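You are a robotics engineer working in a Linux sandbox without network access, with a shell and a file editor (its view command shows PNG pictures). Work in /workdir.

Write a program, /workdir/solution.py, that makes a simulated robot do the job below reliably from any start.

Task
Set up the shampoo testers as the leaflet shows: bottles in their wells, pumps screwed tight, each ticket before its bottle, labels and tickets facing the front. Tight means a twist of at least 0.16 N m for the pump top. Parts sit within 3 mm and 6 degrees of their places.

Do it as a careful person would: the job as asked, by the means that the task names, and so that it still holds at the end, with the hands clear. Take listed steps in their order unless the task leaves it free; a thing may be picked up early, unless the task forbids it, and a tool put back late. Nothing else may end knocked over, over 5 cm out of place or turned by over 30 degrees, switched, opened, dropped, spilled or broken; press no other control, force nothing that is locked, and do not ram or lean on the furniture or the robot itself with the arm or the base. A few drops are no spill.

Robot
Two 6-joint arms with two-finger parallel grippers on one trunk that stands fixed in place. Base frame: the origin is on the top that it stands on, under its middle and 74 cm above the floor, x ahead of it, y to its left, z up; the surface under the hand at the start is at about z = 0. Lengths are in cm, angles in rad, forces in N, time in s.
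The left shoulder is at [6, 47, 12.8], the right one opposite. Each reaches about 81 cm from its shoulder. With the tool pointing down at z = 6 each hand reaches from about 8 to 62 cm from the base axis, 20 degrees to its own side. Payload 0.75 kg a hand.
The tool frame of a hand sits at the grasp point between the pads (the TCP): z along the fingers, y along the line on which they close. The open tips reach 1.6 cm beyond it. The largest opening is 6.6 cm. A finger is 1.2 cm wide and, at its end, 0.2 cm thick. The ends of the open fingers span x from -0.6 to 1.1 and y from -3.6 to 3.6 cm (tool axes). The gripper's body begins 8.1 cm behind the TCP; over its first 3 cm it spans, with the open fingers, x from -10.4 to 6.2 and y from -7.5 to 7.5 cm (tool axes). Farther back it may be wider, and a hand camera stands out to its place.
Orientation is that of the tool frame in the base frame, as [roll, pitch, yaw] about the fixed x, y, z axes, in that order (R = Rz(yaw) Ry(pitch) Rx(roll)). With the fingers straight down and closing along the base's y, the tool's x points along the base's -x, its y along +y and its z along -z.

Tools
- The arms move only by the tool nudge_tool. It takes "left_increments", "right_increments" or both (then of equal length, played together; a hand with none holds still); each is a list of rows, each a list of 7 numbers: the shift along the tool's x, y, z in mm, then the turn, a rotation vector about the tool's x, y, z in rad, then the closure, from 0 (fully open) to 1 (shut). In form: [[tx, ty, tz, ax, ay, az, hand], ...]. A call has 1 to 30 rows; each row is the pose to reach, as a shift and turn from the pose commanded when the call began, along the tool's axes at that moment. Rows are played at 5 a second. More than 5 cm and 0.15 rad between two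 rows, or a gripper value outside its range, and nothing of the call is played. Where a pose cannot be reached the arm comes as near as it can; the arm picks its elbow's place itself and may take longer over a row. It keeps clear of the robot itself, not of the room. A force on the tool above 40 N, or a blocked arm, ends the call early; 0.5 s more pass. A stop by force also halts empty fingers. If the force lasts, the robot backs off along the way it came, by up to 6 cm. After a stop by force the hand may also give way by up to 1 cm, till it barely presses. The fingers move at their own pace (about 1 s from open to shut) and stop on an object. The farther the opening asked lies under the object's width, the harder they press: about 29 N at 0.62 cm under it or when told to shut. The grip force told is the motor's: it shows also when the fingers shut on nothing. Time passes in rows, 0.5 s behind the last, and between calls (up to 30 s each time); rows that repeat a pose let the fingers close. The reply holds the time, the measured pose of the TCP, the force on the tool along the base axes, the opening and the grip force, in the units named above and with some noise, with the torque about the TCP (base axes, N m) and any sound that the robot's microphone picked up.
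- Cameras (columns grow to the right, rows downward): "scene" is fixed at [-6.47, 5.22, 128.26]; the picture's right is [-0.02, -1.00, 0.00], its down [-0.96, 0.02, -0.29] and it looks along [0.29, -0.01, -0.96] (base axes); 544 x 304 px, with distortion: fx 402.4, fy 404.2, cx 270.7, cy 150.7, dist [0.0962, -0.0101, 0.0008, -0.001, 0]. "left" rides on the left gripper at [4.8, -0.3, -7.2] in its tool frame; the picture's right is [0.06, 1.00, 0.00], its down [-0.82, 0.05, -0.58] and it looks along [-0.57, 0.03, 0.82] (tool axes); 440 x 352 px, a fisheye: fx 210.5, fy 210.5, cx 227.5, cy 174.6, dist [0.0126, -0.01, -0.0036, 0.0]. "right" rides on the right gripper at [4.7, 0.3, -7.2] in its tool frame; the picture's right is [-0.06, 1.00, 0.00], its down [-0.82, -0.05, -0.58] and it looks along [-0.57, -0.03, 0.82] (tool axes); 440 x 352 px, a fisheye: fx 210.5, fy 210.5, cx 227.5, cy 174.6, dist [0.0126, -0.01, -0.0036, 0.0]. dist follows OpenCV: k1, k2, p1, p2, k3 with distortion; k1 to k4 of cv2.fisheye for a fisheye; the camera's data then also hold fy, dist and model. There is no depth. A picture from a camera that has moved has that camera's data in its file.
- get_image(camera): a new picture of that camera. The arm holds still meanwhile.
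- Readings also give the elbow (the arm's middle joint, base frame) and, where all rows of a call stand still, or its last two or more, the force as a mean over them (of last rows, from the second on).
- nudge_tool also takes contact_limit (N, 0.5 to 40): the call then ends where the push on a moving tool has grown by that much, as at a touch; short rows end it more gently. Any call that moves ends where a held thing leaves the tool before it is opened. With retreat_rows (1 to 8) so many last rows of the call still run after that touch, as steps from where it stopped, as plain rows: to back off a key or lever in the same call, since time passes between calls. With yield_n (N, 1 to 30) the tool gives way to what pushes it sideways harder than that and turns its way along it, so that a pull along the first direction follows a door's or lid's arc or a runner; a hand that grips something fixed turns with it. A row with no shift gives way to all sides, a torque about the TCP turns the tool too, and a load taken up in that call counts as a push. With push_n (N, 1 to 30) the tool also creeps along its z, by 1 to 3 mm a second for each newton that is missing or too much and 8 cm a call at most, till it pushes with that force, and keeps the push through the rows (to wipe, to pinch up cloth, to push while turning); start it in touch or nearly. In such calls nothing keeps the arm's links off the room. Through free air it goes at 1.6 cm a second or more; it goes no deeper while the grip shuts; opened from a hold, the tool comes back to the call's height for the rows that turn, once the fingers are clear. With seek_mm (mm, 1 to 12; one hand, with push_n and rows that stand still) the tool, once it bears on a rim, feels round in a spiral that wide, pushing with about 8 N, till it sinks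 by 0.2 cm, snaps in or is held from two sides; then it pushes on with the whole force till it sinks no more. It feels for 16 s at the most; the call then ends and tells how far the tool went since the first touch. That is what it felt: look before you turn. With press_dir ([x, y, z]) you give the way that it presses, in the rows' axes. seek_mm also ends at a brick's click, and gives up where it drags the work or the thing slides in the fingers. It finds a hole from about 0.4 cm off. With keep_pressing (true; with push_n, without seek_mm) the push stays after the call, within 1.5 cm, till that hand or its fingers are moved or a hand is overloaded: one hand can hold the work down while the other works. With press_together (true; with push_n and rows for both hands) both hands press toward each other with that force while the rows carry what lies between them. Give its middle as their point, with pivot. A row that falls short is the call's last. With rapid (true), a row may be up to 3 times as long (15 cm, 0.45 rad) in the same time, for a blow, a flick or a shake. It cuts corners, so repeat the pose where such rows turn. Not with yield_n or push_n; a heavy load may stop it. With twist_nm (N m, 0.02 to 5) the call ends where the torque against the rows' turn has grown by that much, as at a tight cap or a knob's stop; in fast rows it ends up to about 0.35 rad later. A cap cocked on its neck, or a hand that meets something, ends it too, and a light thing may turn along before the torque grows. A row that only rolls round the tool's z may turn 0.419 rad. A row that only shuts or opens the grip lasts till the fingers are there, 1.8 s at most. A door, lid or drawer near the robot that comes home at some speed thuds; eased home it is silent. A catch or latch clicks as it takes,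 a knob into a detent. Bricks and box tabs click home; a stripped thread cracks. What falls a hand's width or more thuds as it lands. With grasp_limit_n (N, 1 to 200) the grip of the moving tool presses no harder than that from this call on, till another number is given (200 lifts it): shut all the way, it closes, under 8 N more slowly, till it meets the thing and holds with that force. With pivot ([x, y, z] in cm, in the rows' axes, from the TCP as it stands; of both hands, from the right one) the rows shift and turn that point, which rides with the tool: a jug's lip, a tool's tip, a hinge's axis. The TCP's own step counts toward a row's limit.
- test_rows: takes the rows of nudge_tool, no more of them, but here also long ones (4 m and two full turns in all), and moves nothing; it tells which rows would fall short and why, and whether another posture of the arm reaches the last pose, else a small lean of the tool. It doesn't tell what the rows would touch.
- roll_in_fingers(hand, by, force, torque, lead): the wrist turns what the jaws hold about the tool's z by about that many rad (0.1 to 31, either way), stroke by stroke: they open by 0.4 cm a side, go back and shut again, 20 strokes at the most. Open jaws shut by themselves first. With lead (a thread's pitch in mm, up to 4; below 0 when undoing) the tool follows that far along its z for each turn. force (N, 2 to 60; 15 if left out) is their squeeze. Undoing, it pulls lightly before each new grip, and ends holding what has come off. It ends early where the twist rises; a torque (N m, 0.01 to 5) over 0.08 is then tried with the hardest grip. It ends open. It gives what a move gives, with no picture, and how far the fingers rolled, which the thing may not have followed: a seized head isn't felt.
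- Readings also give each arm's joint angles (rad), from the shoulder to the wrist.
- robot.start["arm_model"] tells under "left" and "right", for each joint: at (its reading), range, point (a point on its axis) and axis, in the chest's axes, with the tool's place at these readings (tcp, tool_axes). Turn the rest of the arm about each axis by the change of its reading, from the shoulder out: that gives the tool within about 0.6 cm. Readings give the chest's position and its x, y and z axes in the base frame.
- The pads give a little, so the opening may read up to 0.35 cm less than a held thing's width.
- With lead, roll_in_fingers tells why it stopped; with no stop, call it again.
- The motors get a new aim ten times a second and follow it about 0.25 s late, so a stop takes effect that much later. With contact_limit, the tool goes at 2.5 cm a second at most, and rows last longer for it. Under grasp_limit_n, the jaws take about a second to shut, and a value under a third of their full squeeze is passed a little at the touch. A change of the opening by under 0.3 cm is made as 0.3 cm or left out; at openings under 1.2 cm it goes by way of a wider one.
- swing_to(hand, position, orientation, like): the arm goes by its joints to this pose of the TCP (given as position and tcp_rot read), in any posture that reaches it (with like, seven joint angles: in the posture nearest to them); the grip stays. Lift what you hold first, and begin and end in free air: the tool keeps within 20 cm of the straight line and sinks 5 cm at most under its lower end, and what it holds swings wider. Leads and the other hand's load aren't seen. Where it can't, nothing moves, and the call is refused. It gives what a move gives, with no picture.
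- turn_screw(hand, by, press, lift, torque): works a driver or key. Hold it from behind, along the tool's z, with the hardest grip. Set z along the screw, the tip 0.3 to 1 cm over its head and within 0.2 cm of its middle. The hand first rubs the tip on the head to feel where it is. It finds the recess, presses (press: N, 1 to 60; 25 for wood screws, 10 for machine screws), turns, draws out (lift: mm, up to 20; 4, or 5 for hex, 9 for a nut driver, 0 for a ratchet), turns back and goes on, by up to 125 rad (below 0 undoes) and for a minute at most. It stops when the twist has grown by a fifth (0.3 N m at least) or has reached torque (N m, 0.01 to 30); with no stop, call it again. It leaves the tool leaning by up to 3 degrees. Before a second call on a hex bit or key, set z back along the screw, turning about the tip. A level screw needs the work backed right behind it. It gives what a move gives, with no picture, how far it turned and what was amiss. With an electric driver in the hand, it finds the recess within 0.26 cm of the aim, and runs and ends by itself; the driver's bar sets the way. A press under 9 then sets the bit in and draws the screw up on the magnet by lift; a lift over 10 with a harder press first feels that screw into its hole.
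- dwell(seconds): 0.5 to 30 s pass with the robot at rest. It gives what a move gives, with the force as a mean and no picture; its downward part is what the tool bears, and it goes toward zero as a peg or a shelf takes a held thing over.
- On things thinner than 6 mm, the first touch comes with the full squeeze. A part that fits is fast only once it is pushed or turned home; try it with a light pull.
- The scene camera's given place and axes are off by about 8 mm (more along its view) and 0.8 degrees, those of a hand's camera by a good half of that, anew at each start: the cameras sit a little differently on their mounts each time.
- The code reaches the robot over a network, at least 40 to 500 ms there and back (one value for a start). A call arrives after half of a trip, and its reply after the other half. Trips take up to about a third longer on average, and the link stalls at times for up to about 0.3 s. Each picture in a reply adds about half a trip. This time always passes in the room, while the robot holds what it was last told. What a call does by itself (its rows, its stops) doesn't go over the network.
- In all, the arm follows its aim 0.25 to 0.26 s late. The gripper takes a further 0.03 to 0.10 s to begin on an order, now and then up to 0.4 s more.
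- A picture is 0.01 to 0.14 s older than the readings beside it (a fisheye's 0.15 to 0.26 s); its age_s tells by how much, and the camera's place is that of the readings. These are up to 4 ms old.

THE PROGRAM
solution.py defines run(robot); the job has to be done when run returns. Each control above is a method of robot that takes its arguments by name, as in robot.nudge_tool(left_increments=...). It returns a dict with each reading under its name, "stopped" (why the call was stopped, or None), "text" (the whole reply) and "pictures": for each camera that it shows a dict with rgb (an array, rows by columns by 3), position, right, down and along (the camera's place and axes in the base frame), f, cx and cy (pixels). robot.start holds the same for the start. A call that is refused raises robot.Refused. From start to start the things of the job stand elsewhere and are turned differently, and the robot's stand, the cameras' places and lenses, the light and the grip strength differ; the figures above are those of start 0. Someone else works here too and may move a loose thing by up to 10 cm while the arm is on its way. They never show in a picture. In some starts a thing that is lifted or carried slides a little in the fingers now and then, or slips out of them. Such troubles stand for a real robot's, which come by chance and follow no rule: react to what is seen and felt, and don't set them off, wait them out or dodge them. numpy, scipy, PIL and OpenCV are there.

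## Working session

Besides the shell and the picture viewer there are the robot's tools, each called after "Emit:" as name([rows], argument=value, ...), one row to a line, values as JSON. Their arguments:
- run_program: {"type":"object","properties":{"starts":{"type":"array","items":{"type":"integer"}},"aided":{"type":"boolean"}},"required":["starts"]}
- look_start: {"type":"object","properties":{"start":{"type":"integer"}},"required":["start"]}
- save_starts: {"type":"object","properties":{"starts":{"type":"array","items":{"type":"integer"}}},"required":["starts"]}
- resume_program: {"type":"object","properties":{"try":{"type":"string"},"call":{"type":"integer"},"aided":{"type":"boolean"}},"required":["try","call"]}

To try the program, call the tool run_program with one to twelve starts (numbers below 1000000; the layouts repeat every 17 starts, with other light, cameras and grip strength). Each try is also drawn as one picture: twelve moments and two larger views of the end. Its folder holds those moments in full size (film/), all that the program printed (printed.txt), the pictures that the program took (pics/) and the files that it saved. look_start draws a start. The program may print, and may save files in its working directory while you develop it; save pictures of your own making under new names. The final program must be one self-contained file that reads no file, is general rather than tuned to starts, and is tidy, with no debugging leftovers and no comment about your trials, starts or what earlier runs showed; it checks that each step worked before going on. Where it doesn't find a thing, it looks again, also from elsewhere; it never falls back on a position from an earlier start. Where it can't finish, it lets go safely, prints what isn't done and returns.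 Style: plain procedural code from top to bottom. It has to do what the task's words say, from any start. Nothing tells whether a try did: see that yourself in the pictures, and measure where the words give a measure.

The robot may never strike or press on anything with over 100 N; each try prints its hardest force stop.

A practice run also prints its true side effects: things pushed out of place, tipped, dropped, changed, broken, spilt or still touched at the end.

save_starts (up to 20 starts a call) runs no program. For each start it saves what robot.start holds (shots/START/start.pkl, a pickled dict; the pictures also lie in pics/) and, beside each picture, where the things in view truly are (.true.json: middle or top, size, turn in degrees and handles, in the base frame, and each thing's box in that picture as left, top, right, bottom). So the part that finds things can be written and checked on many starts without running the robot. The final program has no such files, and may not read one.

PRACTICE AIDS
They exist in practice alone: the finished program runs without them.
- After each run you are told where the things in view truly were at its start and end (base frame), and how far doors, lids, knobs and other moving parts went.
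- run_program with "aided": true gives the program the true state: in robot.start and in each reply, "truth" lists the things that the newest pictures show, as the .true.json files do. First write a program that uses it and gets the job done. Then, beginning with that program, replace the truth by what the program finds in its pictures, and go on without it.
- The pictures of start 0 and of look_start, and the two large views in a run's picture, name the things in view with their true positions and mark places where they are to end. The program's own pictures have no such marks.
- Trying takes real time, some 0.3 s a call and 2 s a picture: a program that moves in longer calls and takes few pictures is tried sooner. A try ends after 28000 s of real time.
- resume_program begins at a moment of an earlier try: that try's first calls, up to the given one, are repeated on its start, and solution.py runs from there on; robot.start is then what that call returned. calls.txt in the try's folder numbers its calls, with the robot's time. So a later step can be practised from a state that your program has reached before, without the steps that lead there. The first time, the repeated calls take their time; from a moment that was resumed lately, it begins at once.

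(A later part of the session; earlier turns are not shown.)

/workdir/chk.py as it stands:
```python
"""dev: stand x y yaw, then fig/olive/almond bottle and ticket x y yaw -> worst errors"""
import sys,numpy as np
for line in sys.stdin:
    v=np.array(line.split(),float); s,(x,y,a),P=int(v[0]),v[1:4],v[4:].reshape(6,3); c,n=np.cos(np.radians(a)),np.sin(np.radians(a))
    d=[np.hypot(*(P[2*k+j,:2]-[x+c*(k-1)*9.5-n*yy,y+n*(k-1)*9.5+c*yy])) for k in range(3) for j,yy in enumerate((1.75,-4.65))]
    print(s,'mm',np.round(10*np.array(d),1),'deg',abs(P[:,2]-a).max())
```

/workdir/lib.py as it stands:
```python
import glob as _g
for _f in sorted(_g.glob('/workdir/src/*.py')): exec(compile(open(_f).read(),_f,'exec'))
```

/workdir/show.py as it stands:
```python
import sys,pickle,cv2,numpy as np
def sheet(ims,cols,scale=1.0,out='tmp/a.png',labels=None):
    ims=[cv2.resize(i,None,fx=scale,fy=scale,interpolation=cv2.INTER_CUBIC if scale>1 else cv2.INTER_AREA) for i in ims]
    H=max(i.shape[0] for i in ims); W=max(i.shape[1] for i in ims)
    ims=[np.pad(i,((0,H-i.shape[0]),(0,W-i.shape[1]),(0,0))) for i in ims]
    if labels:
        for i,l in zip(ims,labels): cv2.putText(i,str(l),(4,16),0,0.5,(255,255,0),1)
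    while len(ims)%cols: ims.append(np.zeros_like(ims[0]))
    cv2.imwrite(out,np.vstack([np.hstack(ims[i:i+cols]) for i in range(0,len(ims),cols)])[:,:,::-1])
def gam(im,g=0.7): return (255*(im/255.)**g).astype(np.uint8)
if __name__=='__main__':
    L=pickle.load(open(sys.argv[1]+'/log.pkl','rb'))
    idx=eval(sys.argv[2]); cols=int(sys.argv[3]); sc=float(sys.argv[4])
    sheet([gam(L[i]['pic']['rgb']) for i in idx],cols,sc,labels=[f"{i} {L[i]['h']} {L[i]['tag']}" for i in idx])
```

Emit:
run_program(starts=[150,151,152,153,154,155,156,157,158], aided=false)

```text
start 150: the program ran to its end; ended at 2739 s after 1192 calls; force stops 0; side effects: none; picture: runs/061_start150/film.png
truly, at the start (base frame, cm): tester stand middle [37.2, -2.2, 1.7], turned -72.0 degrees; wild fig tester middle [35.9, 23.5, 5.3], turned 22.0 degrees; wild fig ticket middle [23.0, -1.0, 3.1], turned -90.0 degrees; olive leaf tester middle [49.3, 22.8, 5.3], turned -128.0 degrees; olive leaf ticket middle [23.0, -8.5, 3.1], turned -90.0 degrees; almond tester middle [18.5, 16.8, 5.3], turned -61.0 degrees; almond ticket middle [23.0, 6.5, 3.1], turned -90.0 degrees; pump top middle [18.7, -26.4, 1.3], turned 165.0 degrees; pump top middle [15.5, -18.6, 1.3], turned -156.0 degrees; pump top middle [53.6, -32.3, 1.3], turned -49.0 degrees; pump holder middle [36.0, -29.9, 4.9], turned -92.0 degrees; ticket rest middle [23.0, -1.0, 1.1], turned -90.0 degrees; leaflet middle [63.7, -7.4, 13.3], turned -92.0 degrees; lane divider middle [36.5, 37.0, 5.9], turned 0.0 degrees; divider rest middle [36.5, 37.0, 1.5], turned 0.0 degrees
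truly, at the end (base frame, cm): tester stand middle [37.2, -2.2, 1.7], turned -72.0 degrees; wild fig tester middle [36.2, 7.4, 6.1], turned -73.0 degrees; wild fig ticket middle [30.0, 5.4, 4.2], turned -73.0 degrees; olive leaf tester middle [38.9, -1.7, 6.1], turned -75.0 degrees; olive leaf ticket middle [32.9, -3.7, 4.2], turned -72.0 degrees; almond tester middle [41.8, -10.7, 6.1], turned -73.0 degrees; almond ticket middle [35.7, -12.5, 4.2], turned -72.0 degrees; pump top middle [41.8, -10.0, 7.6], turned -175.0 degrees; pump top middle [38.9, -1.0, 7.6], turned -178.0 degrees; pump top middle [36.6, 7.9, 7.6], turned 137.0 degrees; new bud box middle [28.0, 48.2, 3.8], turned 86.0 degrees; new bud box middle [36.8, 48.2, 3.8], turned -93.0 degrees; lane divider middle [36.5, 37.0, 5.9], turned 0.0 degrees; divider rest middle [36.5, 37.0, 1.5], turned 0.0 degrees; pump holder middle [36.0, -29.9, 4.9], turned -92.0 degrees; new bud box middle [45.6, 48.2, 3.8], turned -82.0 degrees
The testers are set up.

start 151: the program ran to its end; ended at 1385 s after 744 calls; force stops 0; side effects: none; picture: runs/061_start151/film.png
truly, at the start (base frame, cm): tester stand middle [29.5, -1.0, 1.7], turned -90.0 degrees; wild fig tester middle [31.8, 23.4, 5.3], turned -76.0 degrees; wild fig ticket middle [14.0, 1.7, 3.1], turned -104.0 degrees; olive leaf tester middle [43.0, 16.4, 5.3], turned -111.0 degrees; olive leaf ticket middle [12.1, -5.5, 3.1], turned -104.0 degrees; almond tester middle [18.5, 23.9, 5.3], turned 3.0 degrees; almond ticket middle [15.9, 9.0, 3.1], turned -104.0 degrees; pump top middle [43.7, 0.9, 1.3], turned -90.0 degrees; pump top middle [21.7, -31.6, 1.3], turned -4.0 degrees; pump top middle [28.2, -29.4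, 1.2], turned 48.0 degrees; pump holder middle [25.1, -25.7, 4.9], turned -89.0 degrees; ticket rest middle [14.0, 1.7, 1.1], turned -104.0 degrees; leaflet middle [58.6, 1.0, 13.3], turned -86.0 degrees; lane divider middle [31.5, 37.0, 5.9], turned 0.0 degrees; divider rest middle [31.5, 37.0, 1.5], turned 0.0 degrees
truly, at the end (base frame, cm): tester stand middle [29.5, -1.0, 1.7], turned -90.0 degrees; wild fig tester middle [31.3, 8.5, 6.1], turned -91.0 degrees; wild fig ticket middle [24.8, 8.4, 4.2], turned -90.0 degrees; olive leaf tester middle [31.2, -1.1, 6.1], turned -89.0 degrees; olive leaf ticket middle [24.9, -1.1, 4.2], turned -90.0 degrees; almond tester middle [31.3, -10.5, 6.1], turned -90.0 degrees; almond ticket middle [24.9, -10.6, 4.2], turned -90.0 degrees; pump top middle [31.4, -1.8, 7.6], turned 10.0 degrees; pump top middle [30.7, 8.2, 7.6], turned -61.0 degrees; pump top middle [31.4, -9.8, 7.6], turned 176.0 degrees; new bud box middle [23.0, 48.2, 3.8], turned 86.0 degrees; lane divider middle [31.5, 37.0, 5.9], turned 0.0 degrees; new bud box middle [31.8, 48.2, 3.8], turned -93.0 degrees; divider rest middle [31.5, 37.0, 1.5], turned 0.0 degrees; pump holder middle [25.1, -25.7, 4.9], turned -89.0 degrees; new bud box middle [40.6, 48.2, 3.8], turned -82.0 degrees
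The testers are set up.

start 152: the program ran to its end; ended at 1413 s after 775 calls; force stops 0; side effects: none; picture: runs/061_start152/film.png
truly, at the start (base frame, cm): tester stand middle [35.3, 13.3, 1.7], turned -90.0 degrees; wild fig tester middle [34.1, 40.6, 5.3], turned -68.0 degrees; wild fig ticket middle [20.3, 16.8, 3.1], turned -81.0 degrees; olive leaf tester middle [50.6, 37.1, 5.3], turned -150.0 degrees; olive leaf ticket middle [21.4, 9.4, 3.1], turned -81.0 degrees; almond tester middle [23.7, 33.7, 5.3], turned -34.0 degrees; almond ticket middle [19.2, 24.2, 3.1], turned -81.0 degrees; pump top middle [31.4, -19.3, 0.8], turned -124.0 degrees; pump top middle [48.9, 6.9, 1.3], turned -19.0 degrees; pump top middle [19.0, -3.9, 1.3], turned -7.0 degrees; pump holder middle [35.1, -11.0, 4.9], turned -85.0 degrees; ticket rest middle [20.3, 16.8, 1.1], turned -81.0 degrees; lane divider middle [36.5, 52.0, 5.9], turned 0.0 degrees; divider rest middle [36.5, 52.0, 1.5], turned 0.0 degrees; leaflet middle [64.2, 9.4, 13.3], turned -86.0 degrees; new bud box middle [28.0, 63.2, 3.8], turned 86.0 degrees
truly, at the end (base frame, cm): tester stand middle [35.3, 13.3, 1.7], turned -90.0 degrees; wild fig tester middle [37.1, 22.9, 6.1], turned -90.0 degrees; wild fig ticket middle [30.8, 22.9, 4.2], turned -90.0 degrees; olive leaf tester middle [37.2, 13.3, 6.1], turned -90.0 degrees; olive leaf ticket middle [30.7, 13.2, 4.2], turned -90.0 degrees; almond tester middle [37.2, 3.7, 6.1], turned -90.0 degrees; almond ticket middle [30.7, 3.7, 4.2], turned -90.0 degrees; pump top middle [37.3, 4.4, 7.6], turned 168.0 degrees; pump top middle [37.3, 14.0, 7.6], turned 172.0 degrees; pump top middle [37.2, 23.6, 7.6],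 turned 168.0 degrees; lane divider middle [36.5, 52.0, 5.9], turned 0.0 degrees; new bud box middle [28.0, 63.2, 3.8], turned 86.0 degrees; divider rest middle [36.5, 52.0, 1.5], turned 0.0 degrees; new bud box middle [36.8, 63.2, 3.8], turned -93.0 degrees; ticket rest middle [20.2, 16.9, 1.1], turned -82.0 degrees; new bud box middle [45.6, 63.2, 3.8], turned -82.0 degrees
The testers are set up.

start 153: the program ran to its end; ended at 1477 s after 787 calls; force stops 0; side effects: none; picture: runs/061_start153/film.png
truly, at the start (base frame, cm): tester stand middle [40.1, -0.7, 1.7], turned -93.0 degrees; wild fig tester middle [33.3, 19.0, 5.3], turned -68.0 degrees; wild fig ticket middle [28.6, -0.1, 3.1], turned -93.0 degrees; olive leaf tester middle [46.2, 30.6, 5.3], turned -146.0 degrees; olive leaf ticket middle [28.2, -7.5, 3.1], turned -93.0 degrees; almond tester middle [23.0, 23.1, 5.3], turned 60.0 degrees; almond ticket middle [29.1, 7.4, 3.1], turned -93.0 degrees; pump top middle [23.0, 3.6, 1.3], turned -50.0 degrees; pump top middle [22.5, -19.7, 1.3], turned -175.0 degrees; pump top middle [29.2, -15.6, 0.8], turned 51.0 degrees; ticket rest middle [28.6, -0.1, 1.1], turned -93.0 degrees; pump holder middle [39.7, -24.3, 4.9], turned -93.0 degrees; leaflet middle [61.2, 10.6, 13.3], turned -92.0 degrees; lane divider middle [36.5, 42.0, 5.9], turned 0.0 degrees; divider rest middle [36.5, 42.0, 1.5], turned 0.0 degrees
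truly, at the end (base frame, cm): tester stand middle [40.1, -0.7, 1.7], turned -93.0 degrees; wild fig tester middle [42.4, 8.7, 6.1], turned -94.0 degrees; wild fig ticket middle [36.2, 9.1, 4.2], turned -93.0 degrees; olive leaf tester middle [42.0, -0.9, 6.1], turned -95.0 degrees; olive leaf ticket middle [35.6, -0.4, 4.2], turned -94.0 degrees; almond tester middle [41.3, -10.3, 6.1], turned -94.0 degrees; almond ticket middle [35.0, -9.8, 4.2], turned -93.0 degrees; pump top middle [42.2, -0.2, 7.6], turned 165.0 degrees; pump top middle [41.5, -9.6, 7.6], turned 167.0 degrees; pump top middle [42.4, 9.5, 7.6], turned 178.0 degrees; new bud box middle [28.0, 53.2, 3.8], turned 86.0 degrees; lane divider middle [36.5, 42.0, 5.9], turned 0.0 degrees; new bud box middle [36.8, 53.2, 3.8], turned -93.0 degrees; divider rest middle [36.5, 42.0, 1.5], turned 0.0 degrees; new bud box middle [45.6, 53.2, 3.8], turned -82.0 degrees; pump holder middle [39.7, -24.3, 4.9], turned -93.0 degrees
The testers are set up.

start 154: the program ran to its end; ended at 1588 s after 775 calls; force stops 0; side effects: none; picture: runs/061_start154/film.png
truly, at the start (base frame, cm): tester stand middle [40.1, 8.1, 1.7], turned 77.0 degrees; wild fig tester middle [34.6, 30.3, 5.3], turned 113.0 degrees; wild fig ticket middle [20.1, 13.1, 3.1], turned -63.0 degrees; olive leaf tester middle [44.0, 33.2, 5.3], turned -127.0 degrees; olive leaf ticket middle [23.5, 6.4, 3.1], turned -63.0 degrees; almond tester middle [17.8, 30.8, 5.3], turned 14.0 degrees; almond ticket middle [16.7, 19.8, 3.1], turned -63.0 degrees; pump top middle [13.1, -19.8, 1.3], turned -58.0 degrees; pump top middle [47.3, -19.5, 1.3], turned -93.0 degrees; pump top middle [17.8, -16.6,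 1.3], turned -179.0 degrees; pump holder middle [27.8, -18.7, 4.9], turned -85.0 degrees; ticket rest middle [20.1, 13.1, 1.1], turned -63.0 degrees; lane divider middle [36.5, 47.0, 5.9], turned 0.0 degrees; leaflet middle [64.7, 12.4, 13.3], turned -93.0 degrees; divider rest middle [36.5, 47.0, 1.5], turned 0.0 degrees; new bud box middle [36.8, 58.2, 3.8], turned -93.0 degrees
truly, at the end (base frame, cm): tester stand middle [40.1, 8.1, 1.7], turned 77.0 degrees; wild fig tester middle [36.2, -0.7, 6.1], turned 77.0 degrees; wild fig ticket middle [42.4, -2.1, 4.2], turned 77.0 degrees; olive leaf tester middle [38.4, 8.6, 6.1], turned 75.0 degrees; olive leaf ticket middle [44.6, 7.0, 4.2], turned 77.0 degrees; almond tester middle [40.5, 17.8, 6.1], turned 75.0 degrees; almond ticket middle [46.8, 16.3, 4.2], turned 77.0 degrees; pump top middle [36.5, -0.1, 7.6], turned 157.0 degrees; pump top middle [38.6, 9.3, 7.6], turned 165.0 degrees; pump top middle [41.2, 17.5, 7.6], turned 63.0 degrees; lane divider middle [36.5, 47.0, 5.9], turned 0.0 degrees; new bud box middle [28.0, 58.2, 3.8], turned 86.0 degrees; divider rest middle [36.5, 47.0, 1.5], turned 0.0 degrees; new bud box middle [36.8, 58.2, 3.8], turned -93.0 degrees; pump holder middle [27.8, -18.7, 4.9], turned -85.0 degrees; new bud box middle [45.6, 58.2, 3.8], turned -82.0 degrees
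The testers are set up.

start 155: the program ran to its end; ended at 1443 s after 765 calls; force stops 0; side effects: none; picture: runs/061_start155/film.png
truly, at the start (base frame, cm): tester stand middle [37.8, 9.2, 1.7], turned -88.0 degrees; wild fig tester middle [37.7, 35.6, 5.3], turned -89.0 degrees; wild fig ticket middle [18.3, 15.7, 3.1], turned -64.0 degrees; olive leaf tester middle [45.0, 34.4, 5.3], turned -54.0 degrees; olive leaf ticket middle [21.6, 8.9, 3.1], turned -64.0 degrees; almond tester middle [28.5, 33.4, 5.3], turned 23.0 degrees; almond ticket middle [15.1, 22.4, 3.1], turned -64.0 degrees; pump top middle [6.2, -15.9, 1.3], turned 20.0 degrees; pump top middle [15.0, 8.0, 1.3], turned -127.0 degrees; pump top middle [35.6, -15.4, 1.7], turned -97.0 degrees; lane divider middle [36.5, 47.0, 5.9], turned 0.0 degrees; divider rest middle [36.5, 47.0, 1.5], turned 0.0 degrees; new bud box middle [36.8, 58.2, 3.8], turned -93.0 degrees; new bud box middle [28.0, 58.2, 3.8], turned 86.0 degrees; new bud box middle [45.6, 58.2, 3.8], turned -82.0 degrees; pump holder middle [26.3, -15.9, 4.9], turned -104.0 degrees
truly, at the end (base frame, cm): tester stand middle [37.8, 9.2, 1.7], turned -88.0 degrees; wild fig tester middle [39.2, 18.8, 6.1], turned -88.0 degrees; wild fig ticket middle [32.9, 18.6, 4.2], turned -88.0 degrees; olive leaf tester middle [39.6, 9.3, 6.1], turned -88.0 degrees; olive leaf ticket middle [33.2, 9.0, 4.2], turned -88.0 degrees; almond tester middle [39.8, -0.3, 6.1], turned -89.0 degrees; almond ticket middle [33.5, -0.4, 4.2], turned -88.0 degrees; pump top middle [40.0, 8.7, 7.6], turned 29.0 degrees; pump top middle [39.3, 19.5, 7.6], turned 172.0 degrees; pump top middle [39.9, 0.5, 7.6],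 turned 172.0 degrees; new bud box middle [28.0, 58.2, 3.8], turned 86.0 degrees; lane divider middle [36.5, 47.0, 5.9], turned 0.0 degrees; divider rest middle [36.5, 47.0, 1.5], turned 0.0 degrees; new bud box middle [36.8, 58.2, 3.8], turned -93.0 degrees; new bud box middle [45.6, 58.2, 3.8], turned -82.0 degrees; pump holder middle [26.3, -15.9, 4.9], turned -104.0 degrees
The testers are set up.

start 156: the program ran to its end; ended at 1553 s after 757 calls; force stops 0; side effects: none; picture: runs/061_start156/film.png
truly, at the start (base frame, cm): tester stand middle [28.2, 2.8, 1.7], turned -92.0 degrees; wild fig tester middle [42.9, 15.8, 5.3], turned -74.0 degrees; wild fig ticket middle [15.3, -0.9, 3.1], turned -89.0 degrees; olive leaf tester middle [41.7, 28.6, 5.3], turned -145.0 degrees; olive leaf ticket middle [15.4, -8.4, 3.1], turned -89.0 degrees; almond tester middle [31.2, 24.1, 5.3], turned -12.0 degrees; almond ticket middle [15.2, 6.6, 3.1], turned -89.0 degrees; pump top middle [43.1, -7.9, 1.3], turned -36.0 degrees; pump top middle [44.5, 3.5, 2.3], turned 72.0 degrees; pump top middle [17.5, -25.1, 1.3], turned -68.0 degrees; pump holder middle [24.9, -22.7, 4.9], turned -106.0 degrees; lane divider middle [31.5, 42.0, 5.9], turned 0.0 degrees; divider rest middle [31.5, 42.0, 1.5], turned 0.0 degrees; ticket rest middle [15.3, -0.9, 1.1], turned -89.0 degrees; leaflet middle [58.4, 5.7, 13.3], turned -91.0 degrees; new bud box middle [31.8, 53.2, 3.8], turned -93.0 degrees
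truly, at the end (base frame, cm): tester stand middle [28.2, 2.8, 1.7], turned -92.0 degrees; wild fig tester middle [30.3, 12.3, 6.1], turned -91.0 degrees; wild fig ticket middle [23.9, 12.4, 4.2], turned -92.0 degrees; olive leaf tester middle [30.0, 2.9, 6.1], turned -93.0 degrees; olive leaf ticket middle [23.7, 3.0, 4.2], turned -92.0 degrees; almond tester middle [29.8, -6.7, 6.1], turned -93.0 degrees; almond ticket middle [23.3, -6.6, 4.2], turned -92.0 degrees; pump top middle [29.6, 11.9, 7.6], turned -57.0 degrees; pump top middle [30.3, 3.5, 7.6], turned 154.0 degrees; pump top middle [29.3, -7.2, 7.6], turned -46.0 degrees; new bud box middle [23.0, 53.2, 3.8], turned 86.0 degrees; lane divider middle [31.5, 42.0, 5.9], turned 0.0 degrees; new bud box middle [31.8, 53.2, 3.8], turned -93.0 degrees; divider rest middle [31.5, 42.0, 1.5], turned 0.0 degrees; pump holder middle [24.9, -22.7, 4.9], turned -106.0 degrees; new bud box middle [40.6, 53.2, 3.8], turned -82.0 degrees
The testers are set up.

start 157: the program ran to its end; ended at 1311 s after 714 calls; force stops 0; side effects: none; picture: runs/061_start157/film.png
truly, at the start (base frame, cm): tester stand middle [29.9, 6.3, 1.7], turned -87.0 degrees; wild fig tester middle [29.7, 26.6, 5.3], turned 33.0 degrees; wild fig ticket middle [13.5, 7.1, 3.1], turned -105.0 degrees; olive leaf tester middle [42.5, 27.2, 5.3], turned -84.0 degrees; olive leaf ticket middle [11.6, -0.1, 3.1], turned -105.0 degrees; almond tester middle [21.6, 28.9, 5.3], turned -31.0 degrees; almond ticket middle [15.3, 14.4, 3.1], turned -105.0 degrees; pump top middle [32.3, -31.1, 1.8], turned -175.0 degrees; pump top middle [42.3, -18.4, 1.3], turned -137.0 degrees; pump top middle [9.7, -13.2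, 1.3], turned 159.0 degrees; leaflet middle [54.4, -0.8, 13.3], turned -85.0 degrees; pump holder middle [29.8, -26.6, 4.9], turned -85.0 degrees; lane divider middle [31.5, 42.0, 5.9], turned 0.0 degrees; divider rest middle [31.5, 42.0, 1.5], turned 0.0 degrees; ticket rest middle [13.5, 7.1, 1.1], turned -105.0 degrees; new bud box middle [31.8, 53.2, 3.8], turned -93.0 degrees
truly, at the end (base frame, cm): tester stand middle [29.9, 6.3, 1.7], turned -87.0 degrees; wild fig tester middle [31.2, 15.9, 6.1], turned -87.0 degrees; wild fig ticket middle [24.9, 15.6, 4.2], turned -87.0 degrees; olive leaf tester middle [31.7, 6.5, 6.1], turned -88.0 degrees; olive leaf ticket middle [25.4, 6.0, 4.2], turned -87.0 degrees; almond tester middle [32.0, -3.2, 6.1], turned -88.0 degrees; almond ticket middle [25.7, -3.3, 4.2], turned -87.0 degrees; pump top middle [31.3, -3.0, 7.6], turned -103.0 degrees; pump top middle [31.3, 7.0, 7.6], turned -140.0 degrees; pump top middle [31.2, 16.6, 7.6], turned -178.0 degrees; new bud box middle [23.0, 53.2, 3.8], turned 86.0 degrees; lane divider middle [31.5, 42.0, 5.9], turned 0.0 degrees; new bud box middle [31.8, 53.2, 3.8], turned -93.0 degrees; divider rest middle [31.5, 42.0, 1.5], turned 0.0 degrees; pump holder middle [29.8, -26.6, 4.9], turned -85.0 degrees; new bud box middle [40.6, 53.2, 3.8], turned -82.0 degrees
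The testers are set up.

start 158: the program ran to its end; ended at 1470 s after 794 calls; force stops 0; side effects: none; picture: runs/061_start158/film.png
truly, at the start (base frame, cm): tester stand middle [34.9, 4.4, 1.7], turned -82.0 degrees; wild fig tester middle [29.6, 24.5, 5.3], turned -84.0 degrees; wild fig ticket middle [18.2, 5.4, 3.1], turned -96.0 degrees; olive leaf tester middle [37.9, 28.1, 5.3], turned -122.0 degrees; olive leaf ticket middle [17.4, -2.0, 3.1], turned -96.0 degrees; almond tester middle [11.6, 26.1, 5.3], turned 26.0 degrees; almond ticket middle [19.0, 12.9, 3.1], turned -96.0 degrees; pump top middle [8.2, -21.2, 1.3], turned -36.0 degrees; pump top middle [27.7, -11.2, 1.3], turned -103.0 degrees; pump top middle [15.3, -30.0, 1.3], turned -50.0 degrees; pump holder middle [20.7, -22.0, 4.9], turned -96.0 degrees; leaflet middle [56.1, 11.3, 13.3], turned -90.0 degrees; ticket rest middle [18.2, 5.4, 1.1], turned -96.0 degrees; lane divider middle [31.5, 42.0, 5.9], turned 0.0 degrees; divider rest middle [31.5, 42.0, 1.5], turned 0.0 degrees; new bud box middle [31.8, 53.2, 3.8], turned -93.0 degrees
truly, at the end (base frame, cm): tester stand middle [34.9, 4.4, 1.7], turned -82.0 degrees; wild fig tester middle [35.5, 14.1, 6.1], turned -84.0 degrees; wild fig ticket middle [29.1, 13.2, 4.2], turned -82.0 degrees; olive leaf tester middle [36.6, 4.7, 6.1], turned -83.0 degrees; olive leaf ticket middle [30.2, 3.6, 4.2], turned -82.0 degrees; almond tester middle [38.0, -4.7, 6.1], turned -84.0 degrees; almond ticket middle [31.6, -5.6, 4.2], turned -82.0 degrees; pump top middle [38.2, -4.0, 7.6], turned 164.0 degrees; pump top middle [36.9, 4.0, 7.6], turned 31.0 degrees; pump top middle [35.7, 14.8, 7.6],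 turned 165.0 degrees; new bud box middle [23.0, 53.2, 3.8], turned 86.0 degrees; lane divider middle [31.5, 42.0, 5.9], turned 0.0 degrees; new bud box middle [31.8, 53.2, 3.8], turned -93.0 degrees; divider rest middle [31.5, 42.0, 1.5], turned 0.0 degrees; new bud box middle [40.6, 53.2, 3.8], turned -82.0 degrees; pump holder middle [20.7, -22.0, 4.9], turned -96.0 degrees
The testers are set up.
```

```bash
cd /workdir; python chk.py <<'E'
150 37.2 -2.2 -72 36.2 7.4 -73 30.0 5.4 -73 38.9 -1.7 -75 32.9 -3.7 -72 41.8 -10.7 -73 35.7 -12.5 -72
151 29.5 -1.0 -90 31.3 8.5 -91 24.8 8.4 -90 31.2 -1.1 -89 24.9 -1.1 -90 31.3 -10.5 -90 24.9 -10.6 -90
152 35.3 13.3 -90 37.1 22.9 -90 30.8 22.9 -90 37.2 13.3 -90 30.7 13.2 -90 37.2 3.7 -90 30.7 3.7 -90
153 40.1 -0.7 -93 42.4 8.7 -94 36.2 9.1 -93 42.0 -0.9 -95 35.6 -0.4 -94 41.3 -10.3 -94 35.0 -9.8 -93
154 40.1 8.1 77 36.2 -0.7 77 42.4 -2.1 77 38.4 8.6 75 44.6 7.0 77 40.5 17.8 75 46.8 16.3 77
155 37.8 9.2 -88 39.2 18.8 -88 32.9 18.6 -88 39.6 9.3 -88 33.2 9.0 -88 39.8 -0.3 -89 33.5 -0.4 -88
156 28.2 2.8 -92 30.3 12.3 -91 23.9 12.4 -92 30.0 2.9 -93 23.7 3.0 -92 29.8 -6.7 -93 23.3 -6.6 -92
157 29.9 6.3 -87 31.2 15.9 -87 24.9 15.6 -87 31.7 6.5 -88 25.4 6.0 -87 32.0 -3.2 -88 25.7 -3.3 -87
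158 34.9 4.4 -82 35.5 14.1 -84 29.1 13.2 -82 36.6 4.7 -83 30.2 3.6 -82 38.0 -4.7 -84 31.6 -5.6 -82
E
cat sheet.py; ls runs/061_start150/pics | wc -l; grep -c swing_to runs/06[01]*/calls.txt
```

```text
150 mm [2.7 1.6 0.5 1.4 0.1 1.7] deg 3.0
151 mm [0.5 1.1 1.1 1.1 0.5 1.1] deg 1.0
152 mm [1.1 1.8 1.5 1.1 1.8 1.1] deg 0.0
153 mm [0.6 2.6 1.9 1.5 0.5 1.5] deg 2.0
154 mm [0.9 1.4 1.1 0.6 0.6 0.3] deg 2.0
155 mm [0.5 1.  0.6 0.6 1.  0.6] deg 1.0
156 mm [0.7 0.6 1.7 1.5 1.9 1. ] deg 1.0
157 mm [0.5 1.5 1.2 1.5 1.8 1.4] deg 1.0
158 mm [2.  1.3 0.7 1.8 0.8 0.6] deg 2.0
"""sheet.py RUN from to [cols] [scale] [step]: contact sheet of a run's pics -> tmp/a.png"""
import sys,glob,os,cv2,numpy as np
run,a,b=sys.argv[1],int(sys.argv[2]),int(sys.argv[3]); cols=int(sys.argv[4]) if len(sys.argv)>4 else 6; sc=float(sys.argv[5]) if len(sys.argv)>5 else .6; step=int(sys.argv[6]) if len(sys.argv)>6 else 1
crop=eval(sys.argv[7]) if len(sys.argv)>7 else (0,0,440,352)
fs=sorted((int(os.path.basename(f).split('_')[0]),f) for f in glob.glob(f'runs/{run}/pics/*.png'))
ims=[]
for n,f in [x for x in fs if a<=x[0]<=b][::step]:
    im=cv2.resize(cv2.imread(f),(440,352))[crop[1]:crop[3],crop[0]:crop[2]]; im=cv2.resize(im,None,fx=sc,fy=sc,interpolation=cv2.INTER_AREA if sc<1 else cv2.INTER_CUBIC); cv2.putText(im,os.path.basename(f)[:-4],(2,12),0,.45,(0,255,255),1); ims.append(im)
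while len(ims)%cols: ims.append(ims[0]*0)
cv2.imwrite('tmp/a.png',np.vstack([np.hstack(ims[i:i+cols]) for i in range(0,len(ims),cols)]))
562
runs/060_start142/calls.txt:9
runs/060_start143/calls.txt:8
runs/060_start144/calls.txt:10
runs/060_start145/calls.txt:8
runs/060_start146/calls.txt:8
runs/060_start147/calls.txt:9
runs/060_start148/calls.txt:12
runs/060_start149/calls.txt:8
runs/061_start150/calls.txt:9
runs/061_start151/calls.txt:8
runs/061_start152/calls.txt:8
runs/061_start153/calls.txt:8
runs/061_start154/calls.txt:9
runs/061_start155/calls.txt:11
runs/061_start156/calls.txt:8
runs/061_start157/calls.txt:8
runs/061_start158/calls.txt:9
```

View /workdir/runs/061_start150/film.png

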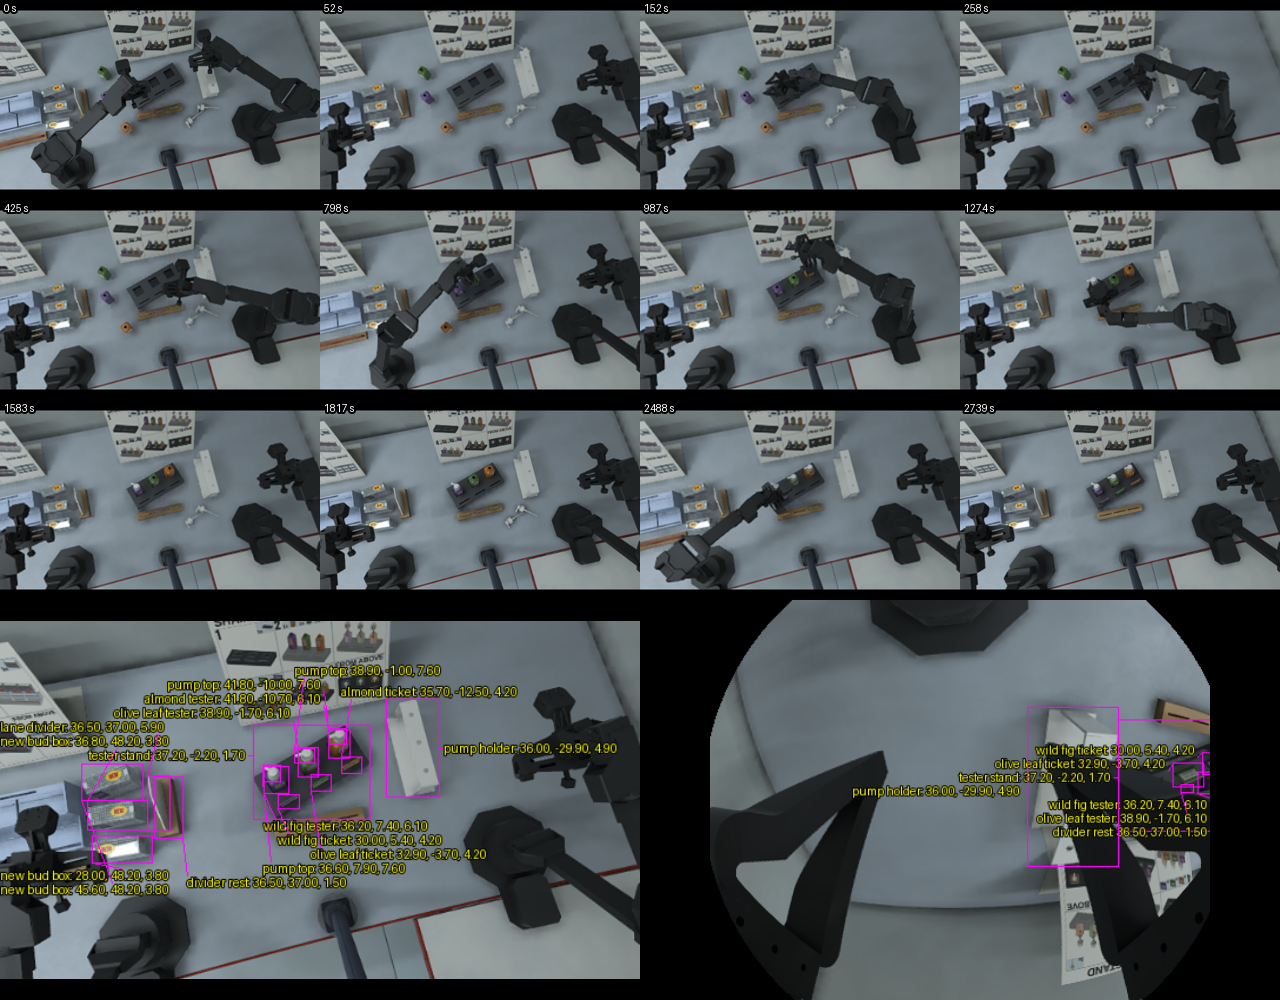

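```bash
cd /workdir && ls runs/061_start150/pics/*.png | sed 's/.*\///' | tr '\n' ' ' | cut -c1-600; echo; python - <<'E'
import re
L=[l.split() for l in open('/workdir/runs/061_start150/calls.txt') if l[0].isdigit()]
t=[float(l[1]) for l in L]
k=0
for i,l in enumerate(L):
    if l[3]=='get_image': k+=1
    if i and t[i]-t[i-1]>25: print(l[0],t[i],'pic',k,end=' | ')
E
python sheet.py 061_start150 40 110 8 .5 1
```

```text
000_left.png 000_right.png 000_scene.png 009_left.png 013_left.png 017_left.png 021_left.png 025_left.png 029_left.png 035_right.png 039_right.png 043_right.png 047_right.png 051_right.png 055_right.png 059_scene.png 063_right.png 067_right.png 070_right.png 075_right.png 079_right.png 084_left.png 088_left.png 091_left.png 095_left.png 099_left.png 1004_right.png 1011_right.png 1019_right.png 1024_right.png 1028_right.png 102_left.png 1042_right.png 1046_right.png 1057_right.png 1061_right.png 1073_right.png 1077_right.png 107_right.png 1086_right.png 1089_right.png 1095_right.png 1100_left.p

131 358.8 pic 37 | 185 506.4 pic 54 | 239 646.0 pic 71 | 375 924.7 pic 97 | 427 1058.8 pic 114 | 654 1582.9 pic 160 | 707 1727.6 pic 177 | 761 1867.7 pic 194 | 910 2202.0 pic 218 | 
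```

View /workdir/tmp/a.png

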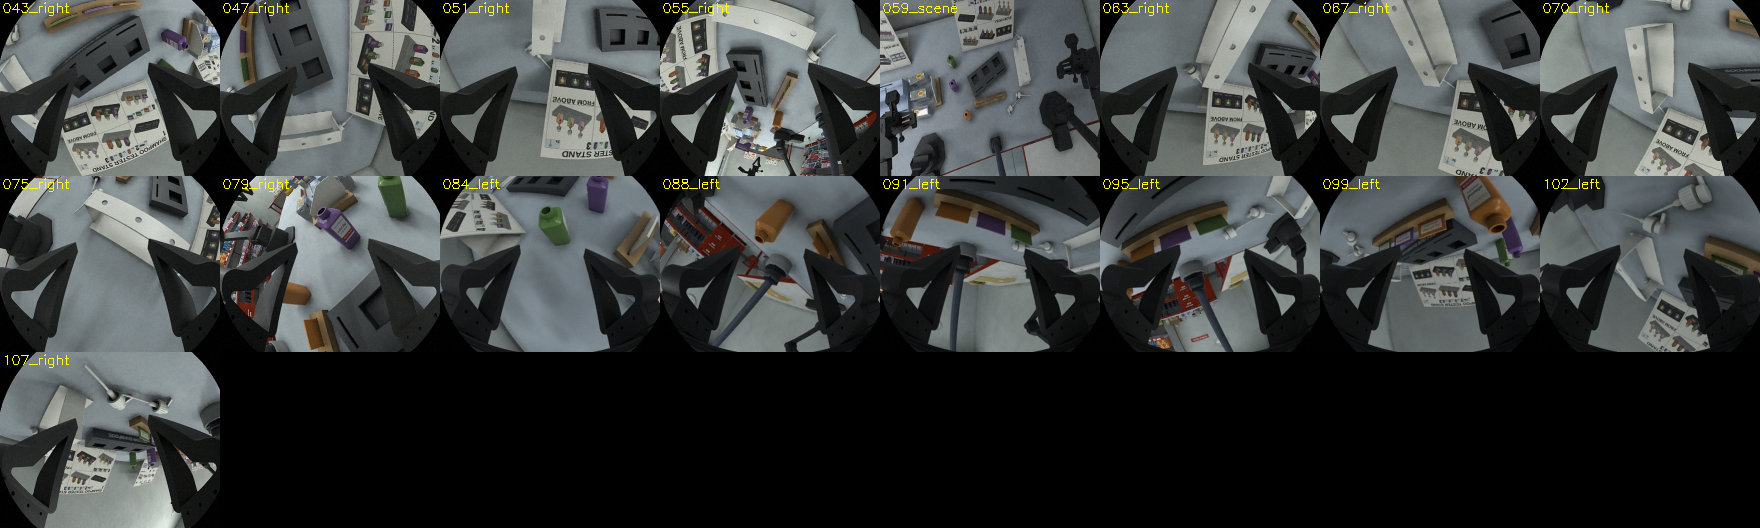

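```bash
cd /workdir && python sheet.py 061_start150 107 300 10 .42 1 && cp tmp/a.png tmp/b.png && python sheet.py 061_start150 590 830 10 .42 1
```

```text
(no output)
```

View /workdir/tmp/b.png

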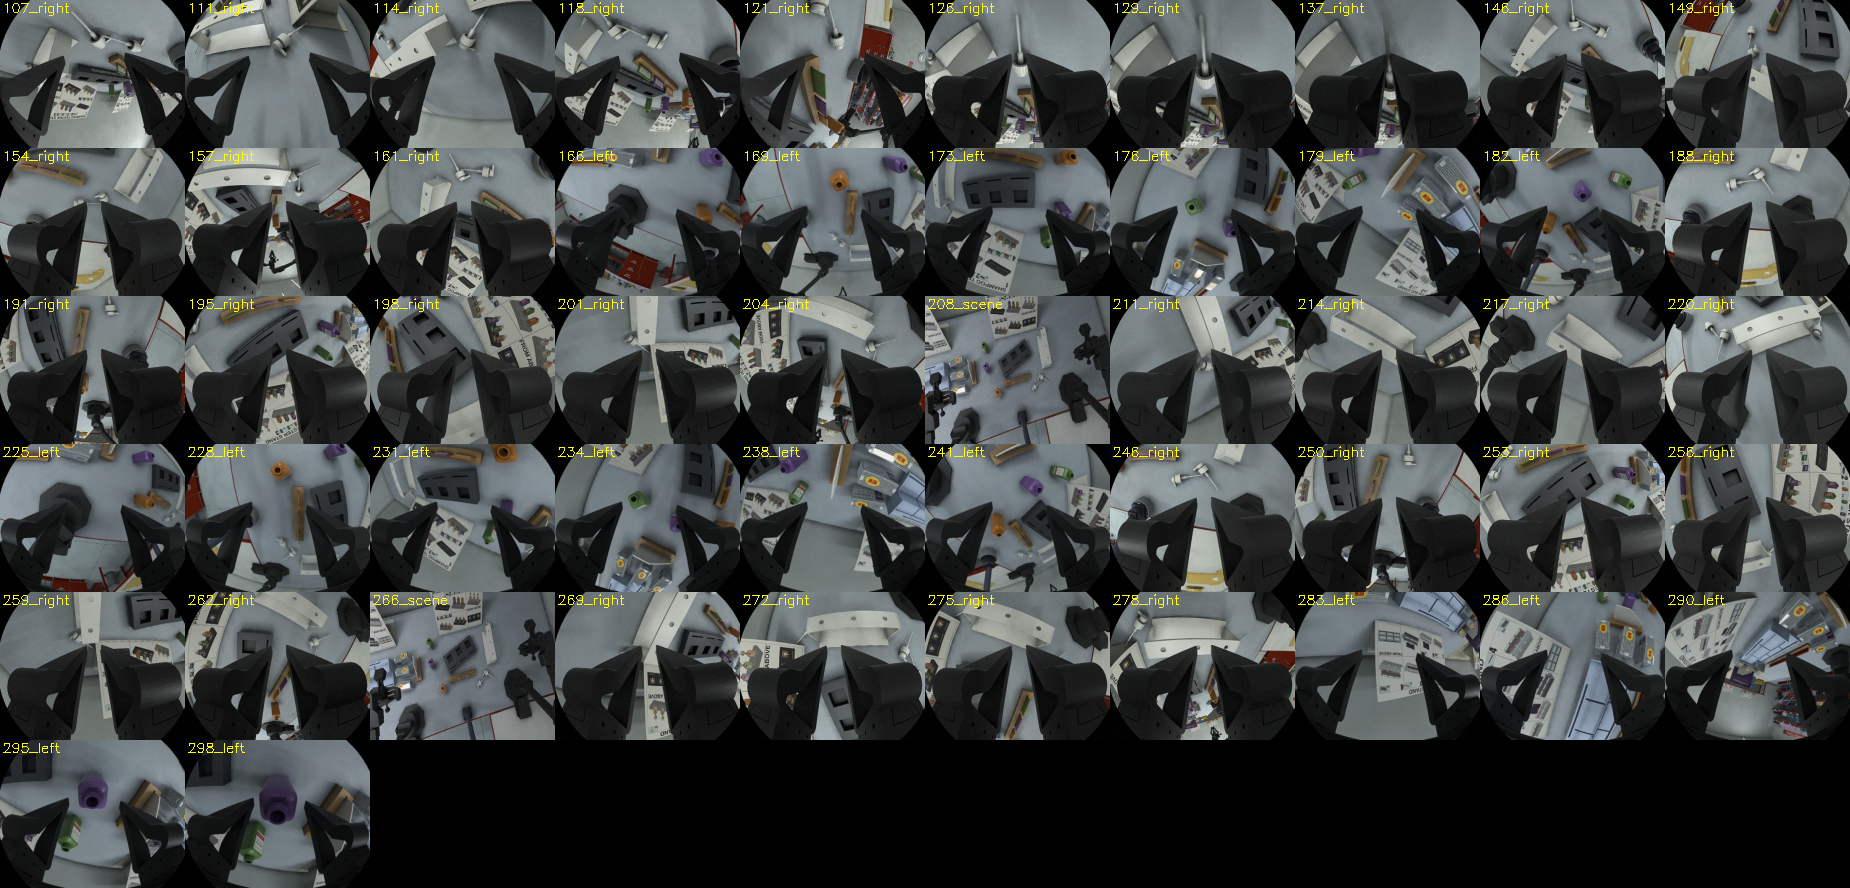

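View /workdir/tmp/a.png

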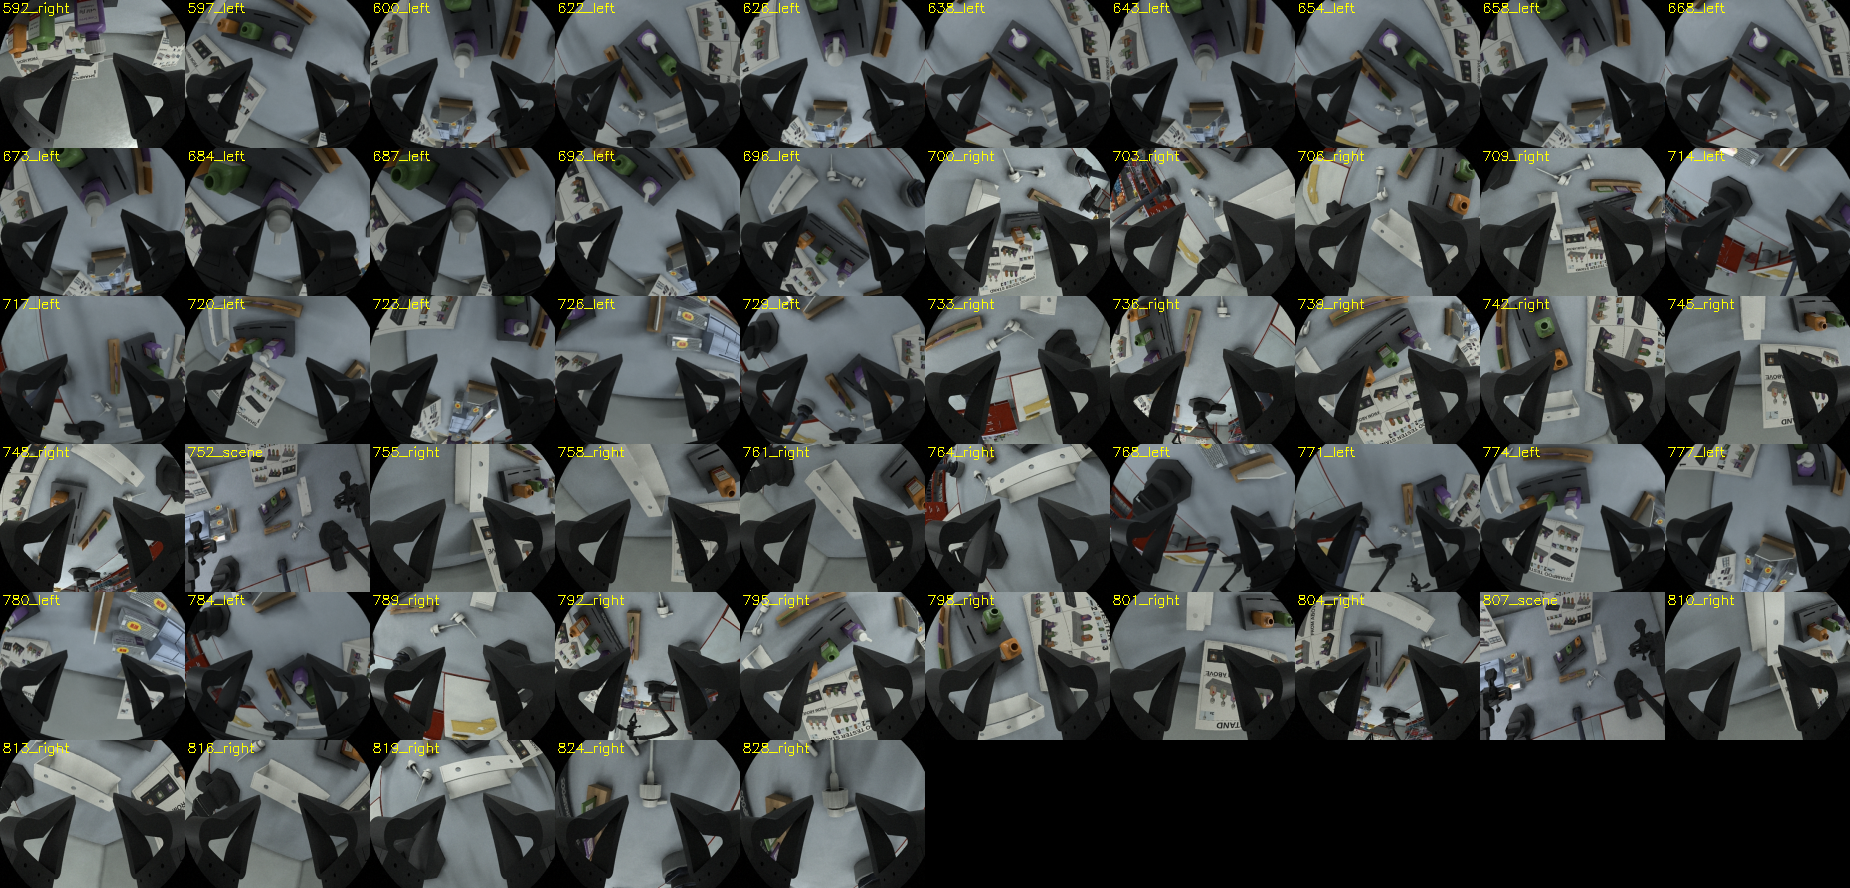

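```bash
cd /workdir && sed -n 126,150p runs/061_start150/calls.txt | cut -c1-150 | tr '\n' ';'; python sheet.py 061_start150 118 161 5 .9 1
```

```text
126 318.0 s dwell;127 318.3 s get_image;128 323.6 s nudge_tool;129 324.9 s dwell;130 325.1 s get_image;131 358.8 s nudge_tool;132 365.3 s nudge_tool;133 366.5 s dwell;134 366.8 s get_image;135 370.8 s nudge_tool;136 372.0 s dwell;137 372.3 s get_image;138 377.3 s nudge_tool;139 378.6 s dwell;140 378.8 s get_image;141 383.6 s nudge_tool;142 384.9 s dwell;143 385.1 s get_image;144 389.5 s nudge_tool;145 390.8 s dwell;146 391.0 s get_image;147 397.0 s nudge_tool;148 398.3 s dwell;149 398.6 s get_image;150 403.7 s nudge_tool;
```

View /workdir/tmp/a.png

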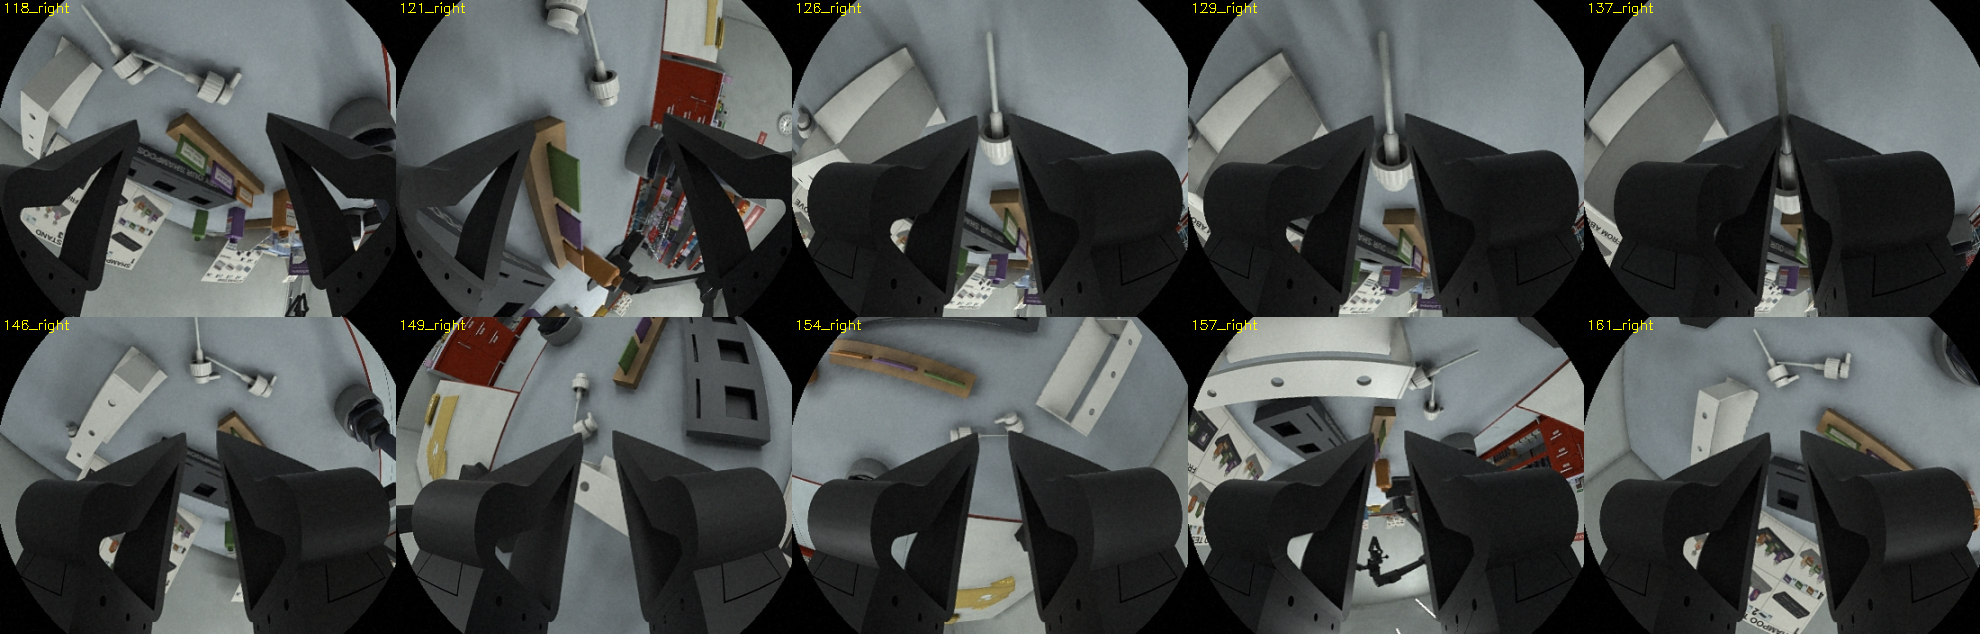

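Emit:
save_starts(starts=[150])

```text
shots/150: start.pkl, pics/000_scene.true.json, pics/000_right.true.json, pics/000_left.true.json
```

```bash
cd /workdir && cat runs/061_start150/pics/146_right.json; echo; cat dbg.py | head -50; sed -n 100,125p runs/061_start150/calls.txt | tr '\n' ';'
```

```text
{"position": [10.84, -28.16, 30.22], "right": [-0.7489, 0.6595, -0.0654], "down": [0.3793, 0.5073, 0.7738], "along": [0.5435, 0.5547, -0.6301], "f": 210.5, "cx": 227.5, "cy": 174.6, "fy": 210.5, "dist": [0.0126, -0.01, -0.0036, 0.0], "model": "fisheye", "age_s": 0.225}
from lib import *
from show import sheet, gam
import pickle, json, time
np.set_printoptions(linewidth=200,suppress=True,precision=2)
def overlay(view,objs,scale=2):
    im=gam(view['rgb']); 
    if 'mask' in view: im=np.where(view['mask'][...,None]>0,im,(im*.6+[0,0,40]).astype(np.uint8))
    im=cv2.resize(im,None,fx=scale,fy=scale,interpolation=cv2.INTER_CUBIC)
    for k,(kind,T) in enumerate(objs):
        i=visible_edges(view,kind,T,objs[:k]+objs[k+1:])
        if len(i):
          for u in pixels(view,apply(T,SHAPES[kind]['point'][i])): cv2.circle(im,tuple(np.round((u+.5)*scale-.5).astype(int)),1 if scale>2 else 0,(255,0,0),-1)
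    return im
def truth_pose(t):
    return flat_pose(t['centre'][0],t['centre'][1],rad(t['yaw']),t['foot_top_z'][0])
def truth_kind(t):
    n=t['name']; hue=[k for k in HUES if k in n]
    if hue: return hue[0]+(' bottle' if 'tester' in n else ' ticket')
    return {'tester stand':'stand','ticket rest':'rest','pump holder':'holder','leaflet':'leaflet','pump top':'pump'}.get(n)
100 267.1 s nudge_tool;101 268.3 s dwell;102 268.6 s get_image;103 271.2 s nudge_tool;104 272.5 s nudge_tool;105 273.9 s nudge_tool;106 276.0 s nudge_tool;107 277.9 s nudge_tool;108 279.2 s dwell;109 279.4 s get_image;110 282.2 s nudge_tool;111 283.1 s swing_to;112 284.5 s nudge_tool;113 285.9 s nudge_tool;114 288.2 s nudge_tool;115 290.6 s nudge_tool;116 291.8 s dwell;117 292.1 s get_image;118 297.9 s nudge_tool;119 299.1 s dwell;120 299.4 s get_image;121 306.5 s nudge_tool;122 309.9 s nudge_tool;123 311.1 s dwell;124 311.4 s get_image;125 316.8 s nudge_tool;
```

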